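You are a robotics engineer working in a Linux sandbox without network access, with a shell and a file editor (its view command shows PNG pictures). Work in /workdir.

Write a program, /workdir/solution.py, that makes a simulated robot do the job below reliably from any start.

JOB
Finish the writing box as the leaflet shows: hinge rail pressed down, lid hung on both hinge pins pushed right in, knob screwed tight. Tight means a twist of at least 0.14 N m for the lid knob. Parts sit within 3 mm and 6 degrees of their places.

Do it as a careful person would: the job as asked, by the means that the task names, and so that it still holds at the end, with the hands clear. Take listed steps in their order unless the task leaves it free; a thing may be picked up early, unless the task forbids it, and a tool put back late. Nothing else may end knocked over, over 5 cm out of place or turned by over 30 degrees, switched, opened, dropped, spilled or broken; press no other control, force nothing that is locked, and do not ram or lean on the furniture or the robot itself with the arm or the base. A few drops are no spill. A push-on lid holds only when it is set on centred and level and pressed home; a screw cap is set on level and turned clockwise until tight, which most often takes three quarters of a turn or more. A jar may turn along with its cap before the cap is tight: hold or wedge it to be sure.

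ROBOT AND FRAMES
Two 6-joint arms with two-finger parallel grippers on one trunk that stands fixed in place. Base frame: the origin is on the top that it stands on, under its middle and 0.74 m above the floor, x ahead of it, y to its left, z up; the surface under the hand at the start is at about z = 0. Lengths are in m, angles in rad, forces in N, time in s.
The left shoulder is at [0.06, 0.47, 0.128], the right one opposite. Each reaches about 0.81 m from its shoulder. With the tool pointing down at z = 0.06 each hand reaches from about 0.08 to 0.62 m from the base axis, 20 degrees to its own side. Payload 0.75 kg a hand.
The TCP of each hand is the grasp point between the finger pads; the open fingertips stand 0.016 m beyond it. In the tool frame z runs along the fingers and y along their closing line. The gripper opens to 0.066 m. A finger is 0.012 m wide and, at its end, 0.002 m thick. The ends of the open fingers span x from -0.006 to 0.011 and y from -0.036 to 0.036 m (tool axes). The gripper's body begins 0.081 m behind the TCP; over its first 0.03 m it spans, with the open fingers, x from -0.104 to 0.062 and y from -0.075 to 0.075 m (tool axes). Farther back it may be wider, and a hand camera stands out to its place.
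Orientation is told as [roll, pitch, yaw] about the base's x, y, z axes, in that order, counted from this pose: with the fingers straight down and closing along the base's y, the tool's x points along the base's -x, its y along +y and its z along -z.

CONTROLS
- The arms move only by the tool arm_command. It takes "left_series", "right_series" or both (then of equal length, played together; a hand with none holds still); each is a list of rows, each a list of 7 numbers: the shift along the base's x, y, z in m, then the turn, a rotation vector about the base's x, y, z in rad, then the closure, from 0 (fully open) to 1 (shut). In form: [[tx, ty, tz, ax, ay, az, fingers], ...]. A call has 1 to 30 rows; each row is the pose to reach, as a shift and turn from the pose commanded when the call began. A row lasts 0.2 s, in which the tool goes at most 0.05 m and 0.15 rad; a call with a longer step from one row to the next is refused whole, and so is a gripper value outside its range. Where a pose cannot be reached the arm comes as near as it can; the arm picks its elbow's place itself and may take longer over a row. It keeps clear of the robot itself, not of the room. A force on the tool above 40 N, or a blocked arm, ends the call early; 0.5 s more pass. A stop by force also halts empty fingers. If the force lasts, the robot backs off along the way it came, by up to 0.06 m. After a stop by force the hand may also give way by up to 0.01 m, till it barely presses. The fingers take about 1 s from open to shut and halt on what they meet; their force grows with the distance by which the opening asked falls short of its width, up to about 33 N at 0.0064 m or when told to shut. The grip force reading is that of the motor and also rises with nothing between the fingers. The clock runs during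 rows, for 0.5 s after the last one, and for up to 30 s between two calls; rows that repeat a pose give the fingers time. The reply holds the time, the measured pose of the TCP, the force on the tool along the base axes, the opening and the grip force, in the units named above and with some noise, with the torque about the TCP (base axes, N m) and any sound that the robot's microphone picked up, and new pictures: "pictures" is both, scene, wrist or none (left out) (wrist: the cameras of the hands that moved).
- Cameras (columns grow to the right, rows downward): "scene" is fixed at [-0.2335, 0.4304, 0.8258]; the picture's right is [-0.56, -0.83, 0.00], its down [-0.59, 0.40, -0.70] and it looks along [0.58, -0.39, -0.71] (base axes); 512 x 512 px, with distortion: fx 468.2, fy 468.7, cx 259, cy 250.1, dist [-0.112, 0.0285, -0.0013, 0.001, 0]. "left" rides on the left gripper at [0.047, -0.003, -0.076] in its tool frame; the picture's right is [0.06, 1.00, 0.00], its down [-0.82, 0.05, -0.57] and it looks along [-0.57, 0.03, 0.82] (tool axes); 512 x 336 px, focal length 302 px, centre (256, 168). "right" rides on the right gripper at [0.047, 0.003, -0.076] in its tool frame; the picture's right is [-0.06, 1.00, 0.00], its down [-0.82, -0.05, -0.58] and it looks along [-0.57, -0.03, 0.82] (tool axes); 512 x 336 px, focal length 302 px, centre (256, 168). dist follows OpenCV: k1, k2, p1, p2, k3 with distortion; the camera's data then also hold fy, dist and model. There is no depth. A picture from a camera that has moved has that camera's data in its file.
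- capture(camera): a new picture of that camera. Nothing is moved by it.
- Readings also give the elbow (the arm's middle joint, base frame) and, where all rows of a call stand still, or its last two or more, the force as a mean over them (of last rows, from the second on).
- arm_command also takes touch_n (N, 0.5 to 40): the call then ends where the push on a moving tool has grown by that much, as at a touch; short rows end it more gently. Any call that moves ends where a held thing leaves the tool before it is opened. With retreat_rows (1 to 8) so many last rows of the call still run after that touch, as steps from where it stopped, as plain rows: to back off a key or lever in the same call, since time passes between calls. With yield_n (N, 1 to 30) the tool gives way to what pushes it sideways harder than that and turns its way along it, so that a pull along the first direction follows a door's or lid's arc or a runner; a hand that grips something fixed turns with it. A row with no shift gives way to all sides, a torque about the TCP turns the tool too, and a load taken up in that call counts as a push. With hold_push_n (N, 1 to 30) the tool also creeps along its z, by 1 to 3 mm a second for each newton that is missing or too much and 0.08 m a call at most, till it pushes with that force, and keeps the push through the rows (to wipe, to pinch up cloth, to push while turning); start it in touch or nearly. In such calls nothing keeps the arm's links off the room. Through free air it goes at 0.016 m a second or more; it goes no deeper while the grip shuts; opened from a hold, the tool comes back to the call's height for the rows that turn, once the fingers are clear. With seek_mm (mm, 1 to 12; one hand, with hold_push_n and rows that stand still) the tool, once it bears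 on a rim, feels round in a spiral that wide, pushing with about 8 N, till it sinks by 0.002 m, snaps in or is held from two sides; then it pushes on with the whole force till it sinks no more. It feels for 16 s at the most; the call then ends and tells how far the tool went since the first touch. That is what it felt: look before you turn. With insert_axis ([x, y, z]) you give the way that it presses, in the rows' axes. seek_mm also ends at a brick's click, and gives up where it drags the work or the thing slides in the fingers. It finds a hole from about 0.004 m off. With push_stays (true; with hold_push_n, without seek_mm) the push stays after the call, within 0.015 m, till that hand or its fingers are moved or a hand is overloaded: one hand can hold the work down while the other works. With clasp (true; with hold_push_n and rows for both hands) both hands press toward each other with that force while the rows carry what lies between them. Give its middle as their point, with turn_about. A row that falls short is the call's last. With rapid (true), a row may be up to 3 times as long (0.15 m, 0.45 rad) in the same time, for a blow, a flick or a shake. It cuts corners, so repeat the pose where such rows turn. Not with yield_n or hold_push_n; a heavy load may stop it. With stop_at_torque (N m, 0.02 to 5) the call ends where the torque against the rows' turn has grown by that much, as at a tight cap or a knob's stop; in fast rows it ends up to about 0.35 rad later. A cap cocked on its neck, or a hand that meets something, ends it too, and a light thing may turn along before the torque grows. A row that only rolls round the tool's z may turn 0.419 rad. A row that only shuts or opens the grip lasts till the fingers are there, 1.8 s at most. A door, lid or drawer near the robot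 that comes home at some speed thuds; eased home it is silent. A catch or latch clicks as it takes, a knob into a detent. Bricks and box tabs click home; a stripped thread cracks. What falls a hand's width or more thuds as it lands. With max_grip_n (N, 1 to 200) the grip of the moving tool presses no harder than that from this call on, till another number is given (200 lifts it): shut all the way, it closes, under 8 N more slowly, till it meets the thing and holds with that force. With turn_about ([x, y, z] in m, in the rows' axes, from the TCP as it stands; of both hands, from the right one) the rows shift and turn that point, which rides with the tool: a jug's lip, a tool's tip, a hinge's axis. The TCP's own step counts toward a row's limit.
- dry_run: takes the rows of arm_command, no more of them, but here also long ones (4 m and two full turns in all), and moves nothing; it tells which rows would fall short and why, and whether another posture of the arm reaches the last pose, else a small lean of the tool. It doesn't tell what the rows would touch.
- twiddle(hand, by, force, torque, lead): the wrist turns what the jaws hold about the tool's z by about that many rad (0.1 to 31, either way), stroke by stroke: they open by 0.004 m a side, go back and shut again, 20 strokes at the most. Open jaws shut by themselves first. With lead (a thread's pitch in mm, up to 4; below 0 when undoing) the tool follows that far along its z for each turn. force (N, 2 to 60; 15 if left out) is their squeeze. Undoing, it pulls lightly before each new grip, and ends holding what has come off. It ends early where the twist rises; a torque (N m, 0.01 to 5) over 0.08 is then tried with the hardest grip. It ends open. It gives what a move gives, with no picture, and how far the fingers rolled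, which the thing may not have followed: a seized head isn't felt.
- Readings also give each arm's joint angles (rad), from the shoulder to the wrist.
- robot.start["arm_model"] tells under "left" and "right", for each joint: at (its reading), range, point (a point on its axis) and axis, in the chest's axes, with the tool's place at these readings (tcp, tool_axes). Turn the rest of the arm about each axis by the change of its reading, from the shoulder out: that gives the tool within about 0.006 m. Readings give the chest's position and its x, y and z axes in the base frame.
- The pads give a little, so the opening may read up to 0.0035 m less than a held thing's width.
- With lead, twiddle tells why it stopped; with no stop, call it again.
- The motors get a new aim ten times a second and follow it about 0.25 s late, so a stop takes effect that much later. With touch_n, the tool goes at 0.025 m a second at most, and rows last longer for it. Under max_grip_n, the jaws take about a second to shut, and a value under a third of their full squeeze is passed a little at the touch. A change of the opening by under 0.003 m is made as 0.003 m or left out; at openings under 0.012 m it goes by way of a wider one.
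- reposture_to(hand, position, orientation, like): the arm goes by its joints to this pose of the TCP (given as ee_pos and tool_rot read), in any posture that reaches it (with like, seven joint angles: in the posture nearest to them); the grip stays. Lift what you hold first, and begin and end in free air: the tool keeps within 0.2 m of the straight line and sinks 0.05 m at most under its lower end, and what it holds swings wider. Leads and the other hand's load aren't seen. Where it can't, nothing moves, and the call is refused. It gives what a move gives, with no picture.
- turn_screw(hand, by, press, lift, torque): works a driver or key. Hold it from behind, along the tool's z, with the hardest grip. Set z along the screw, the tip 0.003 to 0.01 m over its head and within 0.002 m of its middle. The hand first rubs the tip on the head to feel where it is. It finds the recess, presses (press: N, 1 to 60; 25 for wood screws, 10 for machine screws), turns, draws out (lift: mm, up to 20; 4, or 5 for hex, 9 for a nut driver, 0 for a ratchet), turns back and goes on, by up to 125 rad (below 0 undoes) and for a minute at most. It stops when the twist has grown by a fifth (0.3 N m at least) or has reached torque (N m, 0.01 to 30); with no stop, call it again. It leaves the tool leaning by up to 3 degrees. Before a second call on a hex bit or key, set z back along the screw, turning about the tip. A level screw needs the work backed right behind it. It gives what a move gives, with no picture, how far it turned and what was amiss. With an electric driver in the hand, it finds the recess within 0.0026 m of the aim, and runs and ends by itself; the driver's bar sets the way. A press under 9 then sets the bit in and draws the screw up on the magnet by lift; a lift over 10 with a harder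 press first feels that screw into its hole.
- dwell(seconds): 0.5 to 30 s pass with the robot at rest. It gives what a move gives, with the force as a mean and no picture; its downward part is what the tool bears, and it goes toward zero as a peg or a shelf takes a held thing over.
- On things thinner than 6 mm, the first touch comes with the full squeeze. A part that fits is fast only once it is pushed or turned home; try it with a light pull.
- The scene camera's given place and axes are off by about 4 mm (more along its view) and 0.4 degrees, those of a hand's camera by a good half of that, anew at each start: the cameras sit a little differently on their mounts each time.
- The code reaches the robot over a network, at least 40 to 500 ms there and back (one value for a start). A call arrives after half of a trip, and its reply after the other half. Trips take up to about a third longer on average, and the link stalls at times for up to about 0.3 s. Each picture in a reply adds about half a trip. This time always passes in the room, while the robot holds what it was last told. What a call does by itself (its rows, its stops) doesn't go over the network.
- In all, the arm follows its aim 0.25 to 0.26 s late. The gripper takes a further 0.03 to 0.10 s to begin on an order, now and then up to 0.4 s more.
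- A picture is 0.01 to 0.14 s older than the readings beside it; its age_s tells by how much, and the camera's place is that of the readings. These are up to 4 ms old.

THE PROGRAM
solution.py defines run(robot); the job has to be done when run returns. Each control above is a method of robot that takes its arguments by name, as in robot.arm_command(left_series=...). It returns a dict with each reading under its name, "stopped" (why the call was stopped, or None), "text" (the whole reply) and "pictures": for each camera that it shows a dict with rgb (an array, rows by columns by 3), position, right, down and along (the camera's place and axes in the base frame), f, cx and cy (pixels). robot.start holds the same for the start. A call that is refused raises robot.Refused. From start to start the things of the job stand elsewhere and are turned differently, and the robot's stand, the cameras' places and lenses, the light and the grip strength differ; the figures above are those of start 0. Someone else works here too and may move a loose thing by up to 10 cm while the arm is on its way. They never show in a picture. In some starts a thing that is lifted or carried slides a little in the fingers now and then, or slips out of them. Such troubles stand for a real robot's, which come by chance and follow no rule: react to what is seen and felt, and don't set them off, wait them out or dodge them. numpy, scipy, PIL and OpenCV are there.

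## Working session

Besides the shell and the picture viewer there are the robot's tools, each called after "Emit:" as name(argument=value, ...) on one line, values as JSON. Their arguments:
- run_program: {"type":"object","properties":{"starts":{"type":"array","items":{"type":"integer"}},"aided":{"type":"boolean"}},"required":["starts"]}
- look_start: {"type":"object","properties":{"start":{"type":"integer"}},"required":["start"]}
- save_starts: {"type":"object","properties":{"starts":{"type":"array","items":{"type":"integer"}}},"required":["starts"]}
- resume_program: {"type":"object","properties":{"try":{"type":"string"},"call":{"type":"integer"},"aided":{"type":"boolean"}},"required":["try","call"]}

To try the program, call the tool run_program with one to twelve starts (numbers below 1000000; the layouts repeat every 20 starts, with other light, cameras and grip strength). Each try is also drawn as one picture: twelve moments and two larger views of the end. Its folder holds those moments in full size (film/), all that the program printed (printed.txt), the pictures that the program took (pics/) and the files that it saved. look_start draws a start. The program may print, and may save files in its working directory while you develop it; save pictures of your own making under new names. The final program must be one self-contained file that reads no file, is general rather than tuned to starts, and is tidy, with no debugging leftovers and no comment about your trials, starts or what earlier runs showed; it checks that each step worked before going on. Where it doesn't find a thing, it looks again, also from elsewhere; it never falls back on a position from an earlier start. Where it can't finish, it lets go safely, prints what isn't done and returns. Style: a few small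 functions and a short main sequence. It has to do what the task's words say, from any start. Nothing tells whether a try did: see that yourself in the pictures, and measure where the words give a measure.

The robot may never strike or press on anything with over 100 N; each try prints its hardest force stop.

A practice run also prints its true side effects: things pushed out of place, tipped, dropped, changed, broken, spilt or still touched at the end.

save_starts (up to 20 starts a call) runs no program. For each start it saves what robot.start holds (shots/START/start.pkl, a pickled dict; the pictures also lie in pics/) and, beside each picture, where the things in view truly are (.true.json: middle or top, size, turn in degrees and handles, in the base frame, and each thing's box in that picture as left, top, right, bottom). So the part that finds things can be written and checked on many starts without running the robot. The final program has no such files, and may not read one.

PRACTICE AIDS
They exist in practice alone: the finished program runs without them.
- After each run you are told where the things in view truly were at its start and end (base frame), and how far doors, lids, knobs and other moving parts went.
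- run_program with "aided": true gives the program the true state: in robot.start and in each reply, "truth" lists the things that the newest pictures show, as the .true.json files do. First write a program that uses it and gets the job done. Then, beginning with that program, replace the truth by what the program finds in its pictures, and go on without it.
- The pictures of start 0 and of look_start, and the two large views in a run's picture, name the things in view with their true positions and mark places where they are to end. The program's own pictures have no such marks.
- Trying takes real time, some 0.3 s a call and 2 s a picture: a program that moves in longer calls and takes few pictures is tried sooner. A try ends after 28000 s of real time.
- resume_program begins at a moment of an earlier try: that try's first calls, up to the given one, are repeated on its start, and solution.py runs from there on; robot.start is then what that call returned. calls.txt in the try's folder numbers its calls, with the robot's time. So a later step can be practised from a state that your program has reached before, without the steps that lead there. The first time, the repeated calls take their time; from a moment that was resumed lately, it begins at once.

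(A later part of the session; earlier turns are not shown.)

```bash
cd /workdir && cat dev/debug.py dev/mk.sh && cat runs/026_start6/log.txt | cut -c1-220 | head -250
```

```text
# ================================================================ development only
import pickle, time, os, sys, traceback
np.set_printoptions(precision=2, suppress=True, linewidth=200)
LOG = open("log.txt", "w", buffering=1)
NLOOK, START, ORIGIN = [0], [None], [None]
def log(*a): print(*a, file=LOG)
def deg(e): return np.r_[e[:3], e[3:] / DEG]
def overlay(view, bodies, sc=2, wanted=None):
    im = cv2.resize((255 * (np.clip(view.rgb[..., ::-1], 0, 255) / 255) ** 0.8).astype(np.uint8), None, fx=sc, fy=sc, interpolation=cv2.INTER_CUBIC)
    e = Edges(view, bodies, wanted or bodies, gap=4.0)
    if len(e.pixels):
        e.measure(3)
        ok = np.minimum(2 * match(e.place, e.strength, np.zeros(len(e.place)), 1.0).max(1), 1) > 0.5
        for p, g in zip(e.pixels, ok):
            cv2.circle(im, tuple(int(v) for v in np.round(((p + .5) * sc - .5) * 16)), 14, (0, 255, 0) if g else (255, 0, 255), -1, cv2.LINE_AA, 4)
    return im
NAMES = {"partition": "box partition", "hinge rail": "hinge rail", "lid": "box lid", "left pin": "hinge pin", "right pin": "hinge pin", "knob": "lid knob", "pen rest": "pen rest"}
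def truth_of(cell, p):
    T = [t for t in getattr(cell, "truth", None) or [] if t["name"] == NAMES.get(p.name)]
    if not T or ORIGIN[0] is None: return ""
    mid = apply(inv(cell.board.pose) @ p.world(), p.shape.middle)
    t = min(T, key=lambda t: np.linalg.norm(np.array(t["centre"]) * 1000 - ORIGIN[0] - mid))
    return f"est-true {(mid - (np.array(t['centre']) * 1000 - ORIGIN[0])).round(1)} yaw {t['yaw']} tilt {t['tilt']}"
_look = Cell.look
def look(self, arms, parts=(), *a, **k):
    before = [arm.hand.pose for arm in arms]; pb = [p.pose for p in parts]
    t0 = time.time(); prior = snapshot(self)
    tally = _look(self, arms, parts, *a, **k)
    n = NLOOK[0] = NLOOK[0] + 1
    log(f"  look {n} call {self.calls} t {time.time() - t0:.1f} box", deg(six(self.box.pose))[[0, 1, 5]])
    for arm, b, v in zip(arms, before, self.views):
        log("     ", arm.side, "moved", deg(between(b, arm.hand.pose)), " ".join(f"{body.name}:{c[0]:.0f}/{c[1]:.0f}" for (view, body), c in tally.items() if view is v))
    for p, b in zip(parts, pb):
        log("     ", p.name, "moved", deg(six(inv(b) @ p.pose)), "at", deg(six(inv(self.box.world()) @ p.world())), truth_of(self, p))
    pickle.dump(dict(prior=prior, post=snapshot(self), arms=[a.side for a in arms], free=[1] + [frames_of(self).index(p) for p in parts], views=[v.saved for v in self.views]), open(f"L{n:03d}.pkl", "wb"))
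    return tally
Cell.look = look
_call = Cell.call
def call(self, control, **arguments):
    self.calls = getattr(self, "calls", 0) + 1
    reply = _call(self, control, **arguments)
    for l in reply["text"].split("\n"):
        if not l.startswith(("left_", "right_", "clock", "chest", "left joints", "right joints")) and l.strip() and "picture" not in l: log("   TEXT call", self.calls, l[:300])
    return reply
Cell.call = call
_init = View.__init__
def init(self, frame, picture):
    _init(self, frame, picture)
    self.saved = dict({k: v for k, v in picture.items() if k != "rgb"}, name=frame.name, jpg=cv2.imencode(".jpg", picture["rgb"][..., ::-1], [1, 98, cv2.IMWRITE_JPEG_SAMPLING_FACTOR, cv2.IMWRITE_JPEG_SAMPLING_FACTOR_444])[1])
View.__init__ = init
def snapshot(cell):
    fr = frames_of(cell)
    return dict(frames=[(f.pose, f.cov, fr.index(f.parent) if f.parent else None) for f in fr], openings=[a.opening for a in cell.arms])
def view(self, camera):
    self.calls = getattr(self, "calls", 0) + 1
    reply = self.robot.capture(camera=camera.name); self.truth = reply.get("truth")
    return View(camera, reply["pictures"][camera.name])
Cell.view = view
def checkpoint(cell, name):
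    pickle.dump(pack(cell), open(f"cp_{name}.pkl", "wb")); log("checkpoint", name, "call", cell.calls)
def frames_of(cell): return [cell.board, cell.box, cell.scene] + cell.parts + [f for a in cell.arms for f in (a.hand, a.camera)]
def pack(cell):
    return dict(snapshot(cell), calls=cell.calls, origin=ORIGIN[0],
                arms=[{k: v for k, v in vars(a).items() if isinstance(v, (np.ndarray, float, int))} for a in cell.arms], start=START[0], n=NLOOK[0])
def restore(robot, path):
    d = pickle.load(open(path, "rb")); now = robot.start
    class Proxy:
        start = d["start"]
        def __getattr__(s, k): return getattr(robot, k)
    START[0] = d["start"]; NLOOK[0] = d["n"]; ORIGIN[0] = d["origin"]
    cell = Cell(Proxy()); fr = frames_of(cell)
    for a, v in zip(cell.arms, d["arms"]): vars(a).update(v); a.read(now)
    for f, (p, c, parent) in zip(fr, d["frames"]): f.pose, f.cov, f.parent = p, c, None if parent is None else fr[parent]
    cell.calls = d["calls"]
    return cell
def wrap(name, after=None):
    f = globals()[name]
    def g(*a, **k):
        log(name, *[x.name if isinstance(x, Frame) else x.side if isinstance(x, Arm) else x for x in a if isinstance(x, (Frame, Arm, int, float))])
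        r = f(*a, **k)
        if after: log(" ", name, "->", *after(r, *a))
        return r
    globals()[name] = g
for _n in ("search", "carry", "watch", "release", "confirm", "drive_pin", "screw", "pass_pin", "clear_away"): wrap(_n)
wrap("take", lambda r, cell, arm, part, grasp: ("opening", arm.opening, "F", arm.force, "off", deg(six(inv(part.pose) @ inv(grasp)))))
wrap("align", lambda r, cell, arm, part, goal, *a: (misplacement(cell, part, goal).ravel(),))
wrap("feed", lambda r, cell, arm, part: (round(r, 1), misplacement(cell, part, part.seat).ravel(), "F", arm.force))
wrap("press", lambda r, arm, f: (r, arm.force))
wrap("choose_grasp", lambda r, cell, arm, part, goal, grasps: ([i for i, g in enumerate(grasps) if g is r],))
_recognise = recognise
def recognise(cell, view, part):
    prior = snapshot(cell); q = _recognise(cell, view, part); n = NLOOK[0] = NLOOK[0] + 1
    log("  recognise", n, part.name, view.frame.name, "q %.2f" % q, *((deg(six(part.pose)), truth_of(cell, part)) if q else ()))
    pickle.dump(dict(prior=prior, post=snapshot(cell), arms=[], free=[frames_of(cell).index(part)], views=[view.saved]), open(f"L{n:03d}.pkl", "wb"))
    return q
_recover = recover
def recover(cell):
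    if sys.exc_info()[1]: log("TROUBLE call", cell.calls, sys.exc_info()[1]); print("trouble:", sys.exc_info()[1])
    _recover(cell)
recover.__name__ = "recover"
_persist = persist
def persist(cell, step, part, *a):
    checkpoint(cell, step.__name__ + "_" + part.name.replace(" ", "_")); log("=========", step.__name__, part.name, "clock", cell.reply["clock"] if hasattr(cell, "reply") else 0)
    _persist(cell, step, part, *a)
_survey = survey
def survey(cell):
    START[0] = cell.robot.start
    T = {t["name"]: t for t in cell.robot.start.get("truth") or []}
    if "box partition" in T: ORIGIN[0] = np.array(T["box partition"]["centre"]) * 1000 - [-65, 290, 39]
    _survey(cell); log("board", deg(six(cell.board.pose)), ORIGIN[0])
def resume(robot, path, names):
    cell = restore(robot, path); P = {p.name: p for p in cell.parts}
    try:
        for step, name in names: persist(cell, globals()[step], P[name])
    except Trouble as t: print("gave up:", t)
    clear_away(cell)
#!/bin/bash
# usage: mk.sh            final program
#        mk.sh d [file]   with logging, and an experiment
cd /workdir
if [ -z "$1" ]; then cat src/*.py > solution.py; else cat src/*.py dev/debug.py $2 > solution.py; fi
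python3 -m py_compile solution.py && wc -l solution.py
  look 1 call 3 t 1.0 box [ 0.07 -0.36 -0.  ]
      left moved [ 2.1   0.79 -1.16  1.39  1.3  -4.66] board:502/531 box:194/237 partition:105/105 left pin:24/30 right pin:24/28 pen rest:51/52
  look 2 call 9 t 0.9 box [ 0.13 -0.3  -0.02]
      left moved [ 3.18 -1.01  0.64 -0.35  0.08 -0.01] board:516/543 box:184/216 partition:114/115 left pin:26/31 right pin:25/30 pen rest:51/52
  look 3 call 10 t 1.2 box [-0.38 -0.17 -0.04]
      right moved [-1.55  3.09 -1.79  3.19 -0.68 -0.2 ] board:279/409 box:225/231 hinge rail:165/170
  look 4 call 16 t 0.9 box [-0.66 -0.1   0.01]
      right moved [-1.53 -0.06 -0.29  0.1  -0.1   0.35] board:272/391 box:235/239 hinge rail:160/167
board [373.74 -44.55  -0.    -0.     0.     0.03] [370. -40.   0.]
search lid
  look 5 call 17 t 0.8 box [-0.8  -0.03  0.06]
      right moved [-0.21  0.19 -0.04 -0.04 -0.04 -0.02] board:272/395 box:235/238 hinge rail:165/170
  recognise 6 lid right q 0.84 [  -1.88 -250.09   35.19   -0.28   -0.08   -0.09] est-true [-1.1 -0.  -0.8] yaw -90.0 tilt 0
  look 7 call 19 t 1.2 box [-0.28  0.59  0.  ]
      right moved [ 0.47 -2.29  6.85  0.16  0.24  0.03] board:350/516 box:203/223 hinge rail:203/227 right pin:4/7
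  recognise 8 lid right q 0.69 [  -2.04 -249.75   35.41   -0.14    0.08   -0.04] est-true [-1.2  0.3 -0.4] yaw -90.0 tilt 0
search knob
  look 9 call 21 t 0.7 box [ 0.02 -0.06 -0.07]
      left moved [-0.02  0.03 -0.25  0.07 -0.1  -0.04] board:505/532 box:197/227 partition:113/113 left pin:25/31 right pin:26/30 pen rest:46/47
  recognise 10 knob left q 0.51 [-19.87 182.41  39.83 179.4   -1.51   1.01] est-true [ 3.3 -1.7  0.8] yaw 45.0 tilt 0
  look 11 call 23 t 1.1 box [ 0.11 -0.17  0.26]
      left moved [ 0.93  3.37 -0.25 -0.12 -0.1  -0.  ] board:465/507 box:99/102 partition:20/20 left pin:44/46 right pin:36/38 pen rest:169/174
  recognise 12 knob left q 0.50 [-22.89 184.02  14.48   0.12   0.07   0.1 ] est-true [ 0.1 -0.  -0.5] yaw 45.0 tilt 0
  look 13 call 25 t 0.9 box [ 0.07 -0.28  0.18]
      left moved [-0.42 -2.35  1.32  0.13  0.28  0.05] board:455/498 box:163/187 partition:124/125 left pin:39/43 right pin:32/33 pen rest:5/6
  recognise 14 knob left q 0.64 [ -23.28  183.86   15.05   -0.38   -0.37 -177.77] est-true [-0.2 -0.1  0.1] yaw 45.0 tilt 0
checkpoint fit_partition_partition call 25
========= fit_partition partition clock 40.0
choose_grasp left partition
  choose_grasp -> [0]
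take left partition
  look 15 call 27 t 1.0 box [ 0.07 -0.28  0.18]
      left moved [-0.47  1.05 -2.55 -0.15 -0.18  0.04] board:485/537 partition:134/135 left pin:26/28 right pin:24/26 pen rest:185/187
      partition moved [-0.14 -0.    0.1  -0.21 -0.2  -0.03] at [-64.31 290.48  18.09  -0.21  -0.2   -0.21] est-true [-0.2  0.1  0.1] yaw -90.0 tilt 0
  look 16 call 30 t 0.7 box [ 0.07 -0.28  0.18]
      left moved [ 0.05 -0.22  0.68  0.12  0.13  0.03] board:233/255 partition:139/169 pen rest:127/129
      partition moved [ 0.1  -0.07 -0.23  0.02 -0.01 -0.01] at [-64.22 290.41  17.86  -0.19  -0.21  -0.22] est-true [-0.1 -0.  -0.1] yaw -90.0 tilt 0
  take -> opening 4.7 F [ 2.29 -2.28  0.43] off [ 0.55 -0.31  0.28  0.06 -0.17  0.29]
carry left partition
watch right
  look 17 call 39 t 1.8 box [-0.09 -0.31  0.07]
      left moved [ 1.28 -3.2   4.22  0.01 -0.27 -0.14] board:12/13 box:235/249 partition:143/174 knob:37/45
      right moved [-2.96  3.   -8.61 -0.42  0.15 -0.15] board:155/163 box:486/527 partition:108/112 right pin:8/10 pen rest:18/23
      partition moved [-0.13  0.03 -0.05  0.6   0.54  0.45] at [-43.44  26.27  89.09   0.88   0.31   0.22] est-true [-0.4 -0.4  0.1] yaw -90.0 tilt 0
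align left partition 0.4
  look 18 call 51 t 1.3 box [-0.38  0.1  -0.15]
      left moved [-0.4   1.82 -0.63  0.1   0.17  0.09] board:14/15 box:242/332 partition:114/175 knob:26/33
      right moved [ 0.04  0.02  0.04  0.03  0.08 -0.  ] board:223/232 box:473/503 partition:74/96 right pin:9/11 pen rest:37/42
      partition moved [ 0.34 -0.58  0.3  -0.91 -1.26  0.12] at [-44.86  30.73  67.23  -0.81  -1.13   0.42] est-true [ 0.4 -0.8  0.2] yaw -90.0 tilt 1
  look 19 call 62 t 1.6 box [-0.37  0.04 -0.14]
      left moved [ 0.06 -0.71 -0.03  0.06 -0.15  0.1 ] board:15/16 box:220/306 partition:87/144 knob:27/34
      right moved [-0.11 -0.23  0.02  0.02 -0.07 -0.07] board:227/234 box:464/495 partition:74/92 right pin:9/11 pen rest:37/42
      partition moved [ 0.04  0.27  0.57  0.48 -0.1  -0.09] at [-44.65  30.07  67.35   0.61  -0.24  -0.08] est-true [-0.  -1.   0.4] yaw -90.0 tilt 0
  align -> [0.35 0.15 0.14 0.35 0.   0.56]
feed left partition
  look 20 call 72 t 1.6 box [-0.59  0.29 -0.1 ]
      left moved [-0.08  1.57  0.67 -0.06  0.18  0.02] board:26/27 box:334/450 partition:96/113
      right moved [-0.34  0.23 -0.03 -0.12 -0.03  0.08] board:202/211 box:540/568 partition:73/83 left pin:10/10 right pin:9/11 knob:7/7 pen rest:37/42
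      partition moved [ 0.   -0.06 -0.   -0.06 -0.08  0.05] at [-45.35  29.62  21.17  -0.52   0.03  -0.06] est-true [ 0.1 -0.8  0.2] yaw -90.0 tilt 0
  feed -> 0.2 [-0.35 -0.32  0.2  -0.35 -0.44  0.15] F [-1.4  1.5  3. ]
press left 15
  press -> False [ 2.52 -4.94 18.39]
release left partition
confirm partition
  look 21 call 79 t 1.5 box [-0.46  0.3  -0.13]
      left moved [-0.01 -0.53 -0.17 -0.09 -0.   -0.16] board:91/124 box:583/708 partition:35/35 knob:8/8
      right moved [ 0.18  0.12 -0.02 -0.    0.04  0.  ] board:230/241 box:567/590 partition:93/96 left pin:10/10 right pin:8/11 knob:12/12 pen rest:36/42
      partition moved [-0.    0.58 -0.1   0.68  0.05 -0.09] at [-45.16  29.83  21.01   0.    -0.06  -0.04] est-true [0.4 0.2 0. ] yaw -90.0 tilt 0
checkpoint fit_rail_hinge_rail call 79
========= fit_rail hinge rail clock 126.7
choose_grasp right hinge rail
  choose_grasp -> [0]
take right hinge rail
  look 22 call 83 t 1.0 box [-0.64  1.   -0.35]
      right moved [ 1.99 -4.41 -1.2  -0.15 -0.1  -0.09] board:275/298 box:260/264 partition:38/46 hinge rail:238/259 lid:80/80 left pin:5/6 right pin:10/10 pen rest:21/22
      hinge rail moved [ 0.26 -1.24  0.74  0.09  0.02 -0.03] at [  68.63 -251.83   27.97    0.08    0.02    0.32] est-true [ 0.5 -1.3  0.4] yaw -90.0 tilt 0
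  look 23 call 87 t 0.9 box [-0.61  1.63 -0.26]
      right moved [ 0.22  0.19 -0.63  0.03  0.01 -0.03] board:263/275 box:200/209 partition:26/31 hinge rail:277/307 lid:35/35 left pin:5/6 right pin:9/9 pen rest:21/22
      hinge rail moved [ 0.13 -0.03 -0.2  -0.02  0.06  0.03] at [  68.33 -252.59   27.77    0.06    0.08    0.26] est-true [ 0.6 -1.3  0.2] yaw -90.0 tilt 0
  take -> opening 35.0 F [ 1.18  0.55 -0.5 ] off [ 0.43 -0.8   0.15 -0.1  -0.14  0.08]
carry right hinge rail
watch left
  look 24 call 96 t 2.2 box [-0.48  0.28 -0.19]
      left moved [-4.02  1.12 -4.33  0.08  0.15  0.59] board:319/345 box:353/407 partition:27/27 hinge rail:161/192 lid:25/38 left pin:11/11 right pin:25/27 knob:11/11
      right moved [-6.71  2.88 -0.29  0.19  0.21  0.15] board:137/148 box:105/114 partition:89/97 hinge rail:302/337 left pin:13/13 pen rest:40/43
      hinge rail moved [ 0.4   0.14  0.19 -0.06  0.31  0.27] at [-28.65   5.96  87.19   0.98   1.01   0.23] est-true [0.1 0.2 0.4] yaw -90.0 tilt 1
align right hinge rail 0.45
  look 25 call 107 t 1.5 box [-0.41  0.12 -0.24]
      left moved [ 0.02 -0.13  0.28 -0.01  0.01 -0.  ] board:314/342 box:334/394 partition:30/31 hinge rail:180/206 lid:26/39 left pin:12/12 right pin:29/33 knob:12/12
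      right moved [-0.01 -0.15  0.1  -0.01 -0.02 -0.04] board:111/129 box:51/61 partition:66/77 hinge rail:308/338 left pin:2/4 pen rest:53/58
      hinge rail moved [-0.    0.02  0.   -0.02 -0.15 -0.04] at [-22.    -0.18  75.37  -0.01  -0.04   0.03] est-true [ 0.6 -0.  -0.1] yaw -90.0 tilt 0
  align -> [-0.15 -0.17 -0.6  -0.25 -0.17 -0.63]
feed right hinge rail
  look 26 call 112 t 1.7 box [-0.17  0.12 -0.05]
      left moved [ 0.02 -0.03  0.13 -0.01  0.03 -0.04] board:308/334 box:315/382 partition:32/33 hinge rail:184/203 lid:26/38 left pin:12/12 right pin:29/32 knob:12/12
      right moved [ 0.14 -0.   -0.25  0.1  -0.05 -0.05] board:107/122 box:33/41 partition:67/77 hinge rail:294/328 pen rest:54/58
      hinge rail moved [ 0.   -0.04  0.02 -0.57 -0.02 -0.  ] at [-19.93   1.29  72.17   0.16  -0.69   0.08] est-true [-0.2 -0.6 -0.1] yaw -90.0 tilt 1
  feed -> 7.6 [1.99 1.32 7.16 1.74 1.32 7.65] F [ 1.3 -0.1  7.7]
align right hinge rail 0.45
  look 27 call 124 t 1.7 box [-0.    0.29  0.02]
      left moved [-0.09 -0.08 -0.07 -0.01 -0.    0.04] board:313/339 box:325/385 partition:29/31 hinge rail:175/199 lid:23/34 left pin:12/12 right pin:28/31 knob:12/12
      right moved [-0.16  0.09 -0.09 -0.09  0.07  0.01] board:118/134 box:54/63 partition:68/79 hinge rail:291/327 left pin:2/4 pen rest:50/55
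      hinge rail moved [ 0.    0.01 -0.    0.02  0.06 -0.02] at [-22.34   0.06  75.8   -0.06   0.08   0.13] est-true [-0.3 -0.6  0.3] yaw -90.0 tilt 0
  look 28 call 137 t 1.5 box [0.02 0.28 0.01]
      left moved [ 0.09  0.03 -0.04 -0.   -0.09  0.08] board:318/343 box:330/391 partition:29/31 hinge rail:171/195 lid:23/33 left pin:12/12 right pin:28/31 knob:12/12
      right moved [ 0.14  0.14  0.1   0.   -0.01  0.03] board:109/127 box:53/62 partition:71/83 hinge rail:298/333 left pin:1/2 pen rest:48/51
      hinge rail moved [ 0.01 -0.    0.04 -0.03  0.08 -0.04] at [-21.59   0.01  76.3   -0.08   0.04   0.08] est-true [ 0.5 -0.7 -0.2] yaw -90.0 tilt 0
  align -> [0.34 0.04 0.41 0.08 0.04 0.15]
feed right hinge rail
  look 29 call 144 t 1.8 box [-0.21  0.13 -0.04]
      left moved [ 0.03  0.05  0.05 -0.    0.03 -0.01] board:305/331 box:288/324 partition:31/32 hinge rail:179/197 lid:19/30 left pin:12/12 right pin:28/31 knob:12/12
      right moved [ 0.11 -0.1  -0.28  0.08 -0.   -0.06] board:111/134 box:14/17 partition:45/56 hinge rail:296/331 left pin:11/11 pen rest:48/55
      hinge rail moved [-0.04 -0.09  0.15 -0.64  0.14  0.09] at [-21.12   0.33  66.33   0.07  -0.01   0.11] est-true [-0.3 -0.5 -0.1] yaw -90.0 tilt 0
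  feed -> 1.4 [0.86 0.37 1.22 0.5  0.37 1.44] F [-2.1 -3.4  4.9]
press right 12
  press -> False [-0.06  0.21 12.12]
press right 20
  press -> False [ 3.41  5.01 18.9 ]
press right 27
   TEXT call 147 heard: snap
  press -> True [ 1.83  4.65 20.25]
release right hinge rail
confirm hinge rail
  look 30 call 153 t 1.3 box [-0.63 -0.63  0.1 ]
      left moved [ 0.04  0.    0.07  0.    0.   -0.02] board:339/363 box:304/356 partition:31/32 hinge rail:178/207 lid:38/53 left pin:12/12 right pin:28/31 knob:12/12
      right moved [-0.02 -0.62  0.44 -0.06  0.11 -0.  ] board:376/401 box:146/155 partition:67/73 hinge rail:249/268 left pin:27/27 right pin:17/20 knob:16/16 pen rest:61/65
      hinge rail moved [ 0.78  1.25 -0.08  0.52 -0.46 -0.32] at [-21.34   0.04  65.21  -0.07  -0.25   0.09] est-true [ 0.  -0.6 -0.2] yaw -90.0 tilt 0
checkpoint fit_lid_lid call 153
========= fit_lid lid clock 242.3
choose_grasp right lid
  choose_grasp -> [0]
take right lid
  look 31 call 156 t 1.1 box [-0.19  0.24  0.05]
      right moved [ 3.57 -0.97  4.38 -0.02 -0.27 -0.06] board:319/363 box:133/143 partition:36/40 hinge rail:188/205 lid:256/270 right pin:2/6 knob:2/2 pen rest:37/40
      lid moved [ 0.49  0.16 -0.17 -0.15 -0.02 -0.17] at [  -1.6  -249.81   35.25   -0.3     0.05   -0.26] est-true [-0.7  0.6 -0.6] yaw -90.0 tilt 0
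  look 32 call 160 t 0.7 box [-0.39  0.33 -0.11]
      right moved [-0.52  0.96 -0.52 -0.25  0.01 -0.38] board:56/74 box:95/101 hinge rail:43/50 lid:292/319
      lid moved [-0.44  0.13  0.06  0.21  0.01  0.1 ] at [  -1.11 -249.78   35.32   -0.09    0.05    0.  ] est-true [-1.2  0.6 -0.5] yaw -90.0 tilt 0
  take -> opening 3.6 F [3.47 1.93 0.04] off [-0.47  0.25  0.2   0.01  0.14 -0.09]
carry right lid
watch left
  look 33 call 170 t 2.2 box [-0.43 -0.49  0.23]
      left moved [-0.03 -0.21 -1.06  0.06  0.04 -0.12] board:378/415 box:197/250 partition:14/24 hinge rail:176/205 lid:200/227 left pin:24/24 right pin:29/32 knob:25/25
      right moved [-4.5   0.35 -3.52  0.29  0.4   0.41] board:80/81 hinge rail:52/56 lid:151/171 pen rest:72/78
      lid moved [-0.19 -0.13  0.57 -0.08 -0.15 -0.12] at [-37.72   2.22 110.77   0.17   0.27  -0.1 ] est-true [-0.3 -0.6 -0.8] yaw -90.0 tilt 0
align right lid 0.6
  look 34 call 179 t 1.6 box [-0.48 -0.66  0.22]
      left moved [-0.14 -0.1   0.05 -0.09 -0.03 -0.08] board:421/458 box:130/207 partition:1/2 hinge rail:170/204 lid:197/207 left pin:25/25 right pin:26/28 knob:26/26
      right moved [ 0.82  0.62 -0.93  0.09  0.11  0.09] board:105/111 hinge rail:72/77 lid:187/204 left pin:14/14 pen rest:60/66
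      lid moved [-0.41 -0.27  0.42  0.14  0.27 -0.24] at [-31.91   0.6   68.9    0.15   0.17  -0.06] est-true [-0.6 -0.3  0.2] yaw -90.0 tilt 0
  align -> [ 0.82  0.6  -0.28  0.97  0.6   0.09]
feed right lid
  look 35 call 184 t 2.0 box [-0.34 -0.63  0.26]
      left moved [-0.09 -0.14 -0.08 -0.01  0.01  0.01] board:423/456 box:125/166 partition:0/1 hinge rail:168/205 lid:154/187 left pin:25/25 right pin:26/30 knob:26/26
      right moved [-0.19 -0.2   0.12 -0.15 -0.11 -0.07] board:110/115 hinge rail:69/77 lid:122/142 left pin:16/16 pen rest:67/75
      lid moved [ 0.11 -0.71 -0.4  -0.24  0.03 -0.77] at [-29.99   1.12  65.12  -0.06  -0.13  -0.18] est-true [-0.5 -0.7 -0.8] yaw -90.0 tilt 0
  feed -> 8.4 [-8.42  1.12  0.2  -7.97  1.11  0.04] F [-2.2 -3.3 -1.6]
align right lid 0.6
  look 36 call 192 t 1.6 box [-0.21 -0.7   0.25]
      left moved [-0.03  0.05  0.01  0.09  0.01  0.04] board:414/449 box:136/208 hinge rail:179/212 lid:185/200 left pin:25/25 right pin:26/30 knob:26/26
      right moved [-0.08 -0.01  0.39  0.11  0.05  0.01] board:116/121 hinge rail:69/72 lid:157/175 left pin:15/15 pen rest:61/67
      lid moved [ 0.13 -0.15  0.03  0.06 -0.14 -0.19] at [-32.75   0.35  69.49   0.18  -0.2   -0.22] est-true [-0.1 -0.6 -0.5] yaw -90.0 tilt 0
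  look 37 call 207 t 1.7 box [-0.31 -0.54  0.19]
      left moved [-0.08  0.04  0.03 -0.01 -0.02 -0.  ] board:422/459 box:136/208 hinge rail:172/205 lid:188/207 left pin:25/25 right pin:25/29 knob:27/27
      right moved [ 0.04  0.38  0.11 -0.12 -0.09 -0.01] board:113/120 hinge rail:122/126 lid:159/176 left pin:13/14 pen rest:61/69
      lid moved [-0.01 -0.08  0.07  0.06 -0.1  -0.08] at [-32.95  -0.7   68.38  -0.1   -0.22  -0.01] est-true [-0.4 -0.5 -0.6] yaw -90.0 tilt 0
  look 38 call 215 t 1.6 box [-0.2  -0.43  0.28]
      left moved [-0.01 -0.02 -0.04  0.    0.01  0.02] board:410/442 box:137/210 partition:2/3 hinge rail:174/206 lid:174/192 left pin:25/25 right pin:25/29 knob:27/27
      right moved [-0.01 -0.29 -0.17  0.09  0.09  0.03] board:116/123 hinge rail:72/77 lid:156/175 left pin:14/15 pen rest:59/66
      lid moved [-0.   -0.04 -0.01  0.03 -0.   -0.02] at [-32.64  -0.07  69.61   0.11   0.01  -0.11] est-true [-0.  -0.8 -0.2] yaw -90.0 tilt 0
  align -> [ 0.02 -0.07  0.48  0.3  -0.07  0.74]
feed right lid
  look 39 call 222 t 1.6 box [-0.21 -0.41  0.16]
      left moved [ 0.05  0.03  0.05 -0.01  0.01 -0.01] board:417/449 box:119/172 hinge rail:124/156 lid:129/161 left pin:25/25 right pin:25/29 knob:27/27
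      right moved [-0.03 -0.42 -0.31 -0.05 -0.09 -0.05] board:110/113 hinge rail:98/106 lid:182/200 left pin:8/8 pen rest:65/71
      lid moved [-0.03 -0.84  0.01 -0.29  0.12 -1.04] at [-22.03  -0.07  64.96  -0.06  -0.02  -0.75] est-true [-0.4 -0.1 -0.8] yaw -91.0 tilt 0
  feed -> 1.2 [-1.15 -0.07  0.03  0.68 -0.08 -0.12] F [0.4 1.3 0.4]
  look 40 call 225 t 1.8 box [-0.18 -0.44  0.12]
      left moved [ 0.    0.01 -0.01 -0.    0.   -0.  ] board:414/447 box:116/163 hinge rail:124/155 lid:128/160 left pin:25/25 right pin:25/29 knob:26/26
      right moved [-0.15 -0.11  0.07  0.02 -0.07  0.12] board:102/110 hinge rail:101/110 lid:188/206 left pin:11/12 pen rest:66/74
      lid moved [ 0.16 -0.51  0.12 -0.34 -0.29 -0.53] at [-21.92   0.19  65.    -0.06  -0.16  -0.63] est-true [-0.3 -0.9 -0.9] yaw -90.0 tilt 0
  look 41 call 228 t 1.6 box [-0.16 -0.51  0.09]
      left moved [ 0.01 -0.02  0.02  0.    0.   -0.  ] board:415/446 box:112/165 hinge rail:121/156 lid:121/151 left pin:25/25 right pin:25/29 knob:26/26
      right moved [-0.06 -0.04 -0.01 -0.03 -0.05 -0.01] board:108/115 hinge rail:102/108 lid:183/202 left pin:10/11 pen rest:65/74
      lid moved [ 0.05 -0.39  0.07 -0.06 -0.18 -0.39] at [-22.03   0.1   65.04  -0.06  -0.28  -0.48] est-true [-0.4 -1.2 -1. ] yaw -90.0 tilt 0
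  look 42 call 231 t 1.7 box [-0.16 -0.45  0.14]
      left moved [-0.03 -0.    0.03  0.   -0.01 -0.  ] board:414/444 box:119/179 hinge rail:117/161 lid:113/142 left pin:25/25 right pin:25/29 knob:26/26
      right moved [ 0.03  0.05 -0.02  0.01  0.08  0.02] board:107/117 hinge rail:100/110 lid:175/194 left pin:11/11 pen rest:65/72
      lid moved [ 0.1  -0.39  0.24 -0.03 -0.23 -0.51] at [-22.3   -0.03  65.    -0.06  -0.18  -0.41] est-true [-0.6 -0.3 -0.9] yaw -90.0 tilt 0
release right lid
confirm lid
  look 43 call 237 t 1.3 box [-0.1  -0.52  0.15]
      left moved [ 0.06  0.02 -0.02 -0.01  0.02  0.01] board:435/479 box:125/160 hinge rail:118/158 lid:142/172 left pin:25/25 right pin:26/29 knob:26/26
      right moved [-0.39 -0.5   0.69 -0.1   0.04 -0.07] board:360/380 hinge rail:260/280 lid:203/215 left pin:21/22 right pin:23/23 knob:30/37 pen rest:74/79
      lid moved [ 0.41 -0.25 -0.4  -0.1   0.24 -0.19] at [-21.99   0.15  64.87  -0.13   0.1   -0.47] est-true [-0.3 -0.2 -0.8] yaw -90.0 tilt 0
checkpoint fit_pin_left_pin call 237
========= fit_pin left pin clock 365.5
choose_grasp left left pin
  choose_grasp -> [0]
choose_grasp left left pin
  choose_grasp -> [0]
take left left pin
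  look 44 call 242 t 1.0 box [ 0.   -0.29 -0.04]
      left moved [-0.02 -0.66  2.53  0.06  0.03  0.24] board:437/512 box:122/173 hinge rail:132/163 lid:84/101 left pin:75/77 right pin:43/48 knob:58/69
      left pin moved [ 0.04 -0.49 -0.2  -0.48  0.04  0.71] at [ 30.28 216.24  32.92  -0.5    0.02   0.75] est-true [ 0.7 -0.4  0.2] yaw 0.0 tilt 90
  look 45 call 245 t 0.8 box [0.03 0.37 0.23]
      left moved [ 0.48  0.74 -0.02  0.06 -0.09  0.06] board:397/428 box:74/103 hinge rail:49/73 lid:2/2 left pin:76/77 right pin:18/27 knob:43/53
      left pin moved [ 0.11  0.97  0.61 -0.25 -0.11 -0.42] at [ 31.35 216.41  33.53  -0.75  -0.1    0.06] est-true [0.6 0.6 0.9] yaw 0.0 tilt 90
  take -> opening 8.6 F [ 0.42 -0.23 -0.27] off [-1.17  0.51  0.57  0.    0.01 -0.19]
carry left left pin
watch right
  look 46 call 252 t 2.2 box [-0.18 -0.32  0.13]
      left moved [ 0.63  1.32 -1.06  0.11 -0.   -0.22] board:171/209 box:189/225 hinge rail:39/59 lid:72/98 left pin:32/38 right pin:1/1
      right moved [-1.08  2.07  1.73  0.12 -0.01 -0.28] board:284/318 hinge rail:226/239 lid:270/296 left pin:38/41 right pin:11/12 knob:28/32 pen rest:12/13
      left pin moved [-1.5  -0.68 -0.58  0.08  0.03  0.4 ] at [-23.85 148.03 106.17  -0.01  -0.     0.38] est-true [-0.2  0.3  0.4] yaw -2.0 tilt 90
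align left left pin 0.6
  look 47 call 259 t 1.6 box [-0.04 -0.43  0.14]
      left moved [ 0.19  0.23 -0.05 -0.   -0.08  0.07] board:145/181 box:186/223 hinge rail:81/138 lid:30/60 left pin:54/59 knob:5/5
      right moved [ 0.03 -0.36 -0.1  -0.   -0.01  0.02] board:243/263 hinge rail:223/232 lid:270/291 left pin:35/36 right pin:9/10 knob:28/33 pen rest:4/5
      left pin moved [ 0.41 -0.17 -0.09 -0.65 -0.04 -0.18] at [-21.39 146.84  78.88  -0.62  -0.04   0.12] est-true [0.3 0.  0.3] yaw -3.0 tilt 89
  align -> [ 0.51  0.14 -0.09  0.45  0.14 -0.4 ]
feed left left pin
  look 48 call 272 t 2.1 box [ 0.37 -0.94 -0.09]
      left moved [ 0.28  0.06  0.88  0.06 -0.01 -0.01] board:93/121 box:286/345 hinge rail:95/139 lid:143/211 left pin:10/15
      right moved [ 0.02  0.23 -0.08 -0.08  0.03 -0.06] board:178/192 hinge rail:218/230 lid:266/284 left pin:7/7 right pin:7/8 knob:29/33
      left pin moved [-0.49  0.06 -0.23 -0.12  0.03  0.28] at [-22.42  94.54  78.76   0.24  -0.08   0.6 ] est-true [-0.7 -0.7 -1.1] yaw 2.0 tilt 90
  feed -> -0.2 [-0.11 -0.16 -0.95 -0.41 -0.16 -0.83] F [-1.3  1.9 -1.5]
release left left pin
  look 49 call 278 t 1.4 box [ 0.33 -0.89 -0.07]
      left moved [-0.46 -0.63 -0.62 -0.15  0.14 -0.03] board:253/293 box:241/303 hinge rail:197/245 lid:206/270 left pin:28/30
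      right moved [0.09 0.1  0.02 0.01 0.02 0.  ] board:277/298 hinge rail:234/241 lid:267/289 left pin:17/18 right pin:9/10 knob:29/33 pen rest:31/35
      left pin moved [ 0.15  0.57 -0.06  0.07 -0.02 -0.13] at [-21.5   94.69  79.29   0.22  -0.31   0.57] est-true [ 0.1 -0.5  0.4] yaw 0.0 tilt 90
checkpoint fit_pin_right_pin call 278
========= fit_pin right pin clock 432.6
choose_grasp right right pin
  choose_grasp -> []
pass_pin right pin
choose_grasp left right pin
  choose_grasp -> [3]
take left right pin
  look 50 call 283 t 1.0 box [ 0.35 -1.46 -0.23]
      left moved [ 0.75 -3.31  2.63 -0.23 -0.05 -0.17] board:284/341 box:139/197 hinge rail:96/141 lid:21/26 right pin:23/29
      right pin moved [-0.46  0.01 -0.21 -0.38 -0.    1.2 ] at [  89.57  173.44   32.93    0.06    0.55 -178.56] est-true [ 0.3 -0.1  0.2] yaw 180.0 tilt 90
  look 51 call 286 t 0.7 box [ 0.35 -0.86 -0.29]
      left moved [-0.17  0.64  0.04  0.12  0.1   0.02] board:288/321 box:18/24 right pin:78/79
      right pin moved [-0.11  0.26  0.29 -0.39  0.07 -0.47] at [  89.51  172.66   33.22    0.15    1.17 -178.97] est-true [ 0.6 -0.4  0.6] yaw 180.0 tilt 90
  take -> opening 8.6 F [ 2.98 -2.06  0.2 ] off [ 0.3   0.87 -0.65  0.01  0.04  0.04]
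carry left right pin
watch right
  look 52 call 297 t 2.2 box [ 0.24 -0.58  0.07]
```

```bash
cd /workdir && ls runs/026_start6 | head -30; ls runs/026_start7 | head; ls start0 start0/pics; cat dev/lib.py
```

```text
L001.pkl
L002.pkl
L003.pkl
L004.pkl
L005.pkl
L006.pkl
L007.pkl
L008.pkl
L009.pkl
L010.pkl
L011.pkl
L012.pkl
L013.pkl
L014.pkl
L015.pkl
L016.pkl
L017.pkl
L018.pkl
L019.pkl
L020.pkl
L021.pkl
L022.pkl
L023.pkl
L024.pkl
L025.pkl
L026.pkl
L027.pkl
L028.pkl
L029.pkl
L030.pkl
L001.pkl
L002.pkl
L003.pkl
L004.pkl
L005.pkl
L006.pkl
L007.pkl
L008.pkl
L009.pkl
L010.pkl
start0:
pics

start0/pics:
000_left.json
000_left.png
000_right.json
000_right.png
000_scene.json
000_scene.png
import glob, json, pickle, os, sys, time
for f in sorted(glob.glob('/workdir/src/[0-8]*.py')): exec(open(f).read())
np.set_printoptions(precision=2, suppress=True, linewidth=200)
DOWN = np.diag([-1., 1, -1, 1])
def reading(d, h):
    T = np.eye(4); T[:3, :3] = Rotation.from_euler('xyz', d[h + '_tool_rot']).as_matrix() @ DOWN[:3, :3]; T[:3, 3] = np.array(d[h + '_ee_pos']) * 1000
    return T
def campose(c):
    T = np.eye(4); T[:3, :3] = Rotation.from_matrix(np.array([c['right'], c['down'], c['along']]).T).as_matrix(); T[:3, 3] = np.array(c['position']) * 1000
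    return T
def overlay(view, bodies, sc=2, wanted=None, all_edges=False, crop=None, gamma=1.0):
    im = cv2.resize((255 * (np.clip(view.rgb[..., ::-1], 0, 255) / 255) ** gamma).astype(np.uint8), None, fx=sc, fy=sc, interpolation=cv2.INTER_CUBIC)
    e = Edges(view, bodies, wanted or bodies, gap=2.0 if sc > 2 else 3.0)
    if len(e.pixels):
        e.measure(3)
        ok = np.minimum(2 * match(e.place, e.strength, np.zeros(len(e.place)), 1.0).max(1), 1) > 0.5
        for p, g in zip(e.pixels, ok):
            cv2.circle(im, tuple(int(v) for v in np.round(((p + .5) * sc - .5) * 16)), 12, (0, 255, 0) if g else (255, 0, 255), -1, cv2.LINE_AA, 4)
    if crop: im = im[int(crop[1] * sc):int(crop[3] * sc), int(crop[0] * sc):int(crop[2] * sc)]
    return im
def sheet(ims, cols, out, labels=None):
    w = max(i.shape[1] for i in ims); h = max(i.shape[0] for i in ims)
    W = np.zeros((h * ((len(ims) + cols - 1) // cols), w * cols, 3), np.uint8)
    for k, i in enumerate(ims):
        W[k // cols * h:k // cols * h + i.shape[0], k % cols * w:k % cols * w + i.shape[1]] = i
        cv2.putText(W, str(labels[k] if labels else k), (k % cols * w + 4, k // cols * h + 16), 0, .55, (0, 255, 255), 1, cv2.LINE_AA)
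    cv2.imwrite(out, W)
def ortho(v, z, xr, yr, sc=4, gamma=0.8, step=10, placed=np.eye(4), axes='xyz'):
    """picture: right = first range's... rows = x, columns = y"""
    xs = np.arange(xr[0], xr[1], 1 / sc); ys = np.arange(yr[0], yr[1], 1 / sc)
    X, Y = np.meshgrid(xs, ys, indexing='ij'); P = np.zeros(X.shape + (3,))
    for a, val in zip(axes, (X, Y, z)): P[..., 'xyz'.index(a)] = val
    px = v.pixels(P, placed); im = v.sample(px) * v.inside(px, 0)[..., None]
    im = np.ascontiguousarray((255 * (np.clip(im[..., ::-1], 0, 255) / 255) ** gamma).astype(np.uint8))
    for x in range(int(np.ceil(xr[0] / step)) * step, xr[1], step):
        for y in range(int(np.ceil(yr[0] / step)) * step, yr[1], step):
            cv2.circle(im, (int((y - yr[0]) * sc), int((x - xr[0]) * sc)), 1, (0, 255, 0), -1)
        cv2.putText(im, str(x), (0, int((x - xr[0]) * sc) + 4), 0, .38, (255, 255, 0))
    for y in range(int(np.ceil(yr[0] / step)) * step, yr[1], step):
        cv2.putText(im, str(y), (int((y - yr[0]) * sc) - 10, im.shape[0] - 4), 0, .38, (255, 255, 0))
    return im
def frames_of(cell): return [cell.board, cell.box, cell.scene] + cell.parts + [f for a in cell.arms for f in (a.hand, a.camera)]
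class Fake:
    start = pickle.load(open('/workdir/shots/1/start.pkl', 'rb'))
def load(run, n, which='post'):
    d = pickle.load(open(glob.glob(f'/workdir/runs/{run:03d}_*/L{n:03d}.pkl')[0] if isinstance(run, int) else f'{run}/L{n:03d}.pkl', 'rb')); s = d[which]
    cell = Cell(Fake); fr = frames_of(cell)
    for f, (p, c, parent) in zip(fr, s['frames']): f.pose, f.cov, f.parent = p, c, None if parent is None else fr[parent]
    for p in cell.parts:
        if 'parts' in s and fr.index(p) not in s['parts']: p.parent = None
    for a, o in zip(cell.arms, s['openings']):
        a.opening = o
        for finger, k in zip(a.fingers, SIDES): finger.pose = shift(y=k * o / 2)
    cams = dict(left=cell.left.camera, right=cell.right.camera, scene=cell.scene)
    views = [View(cams[v['name']], dict(v, rgb=cv2.imdecode(v['jpg'], 1)[..., ::-1])) for v in d['views']]
    return cell, views, [getattr(cell, a).hand for a in d['arms']] + [fr[i] for i in d['free']]
def deg(e): return np.r_[e[:3], e[3:] / DEG]
def load_cp(path):
    d = pickle.load(open(path, "rb"))
    class F: start = d["start"]
    cell = Cell(F); fr = frames_of(cell)
    for a, v in zip(cell.arms, d["arms"]): vars(a).update(v)
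    for f, (p, c, parent) in zip(fr, d["frames"]): f.pose, f.cov, f.parent = p, c, None if parent is None else fr[parent]
    return cell
```

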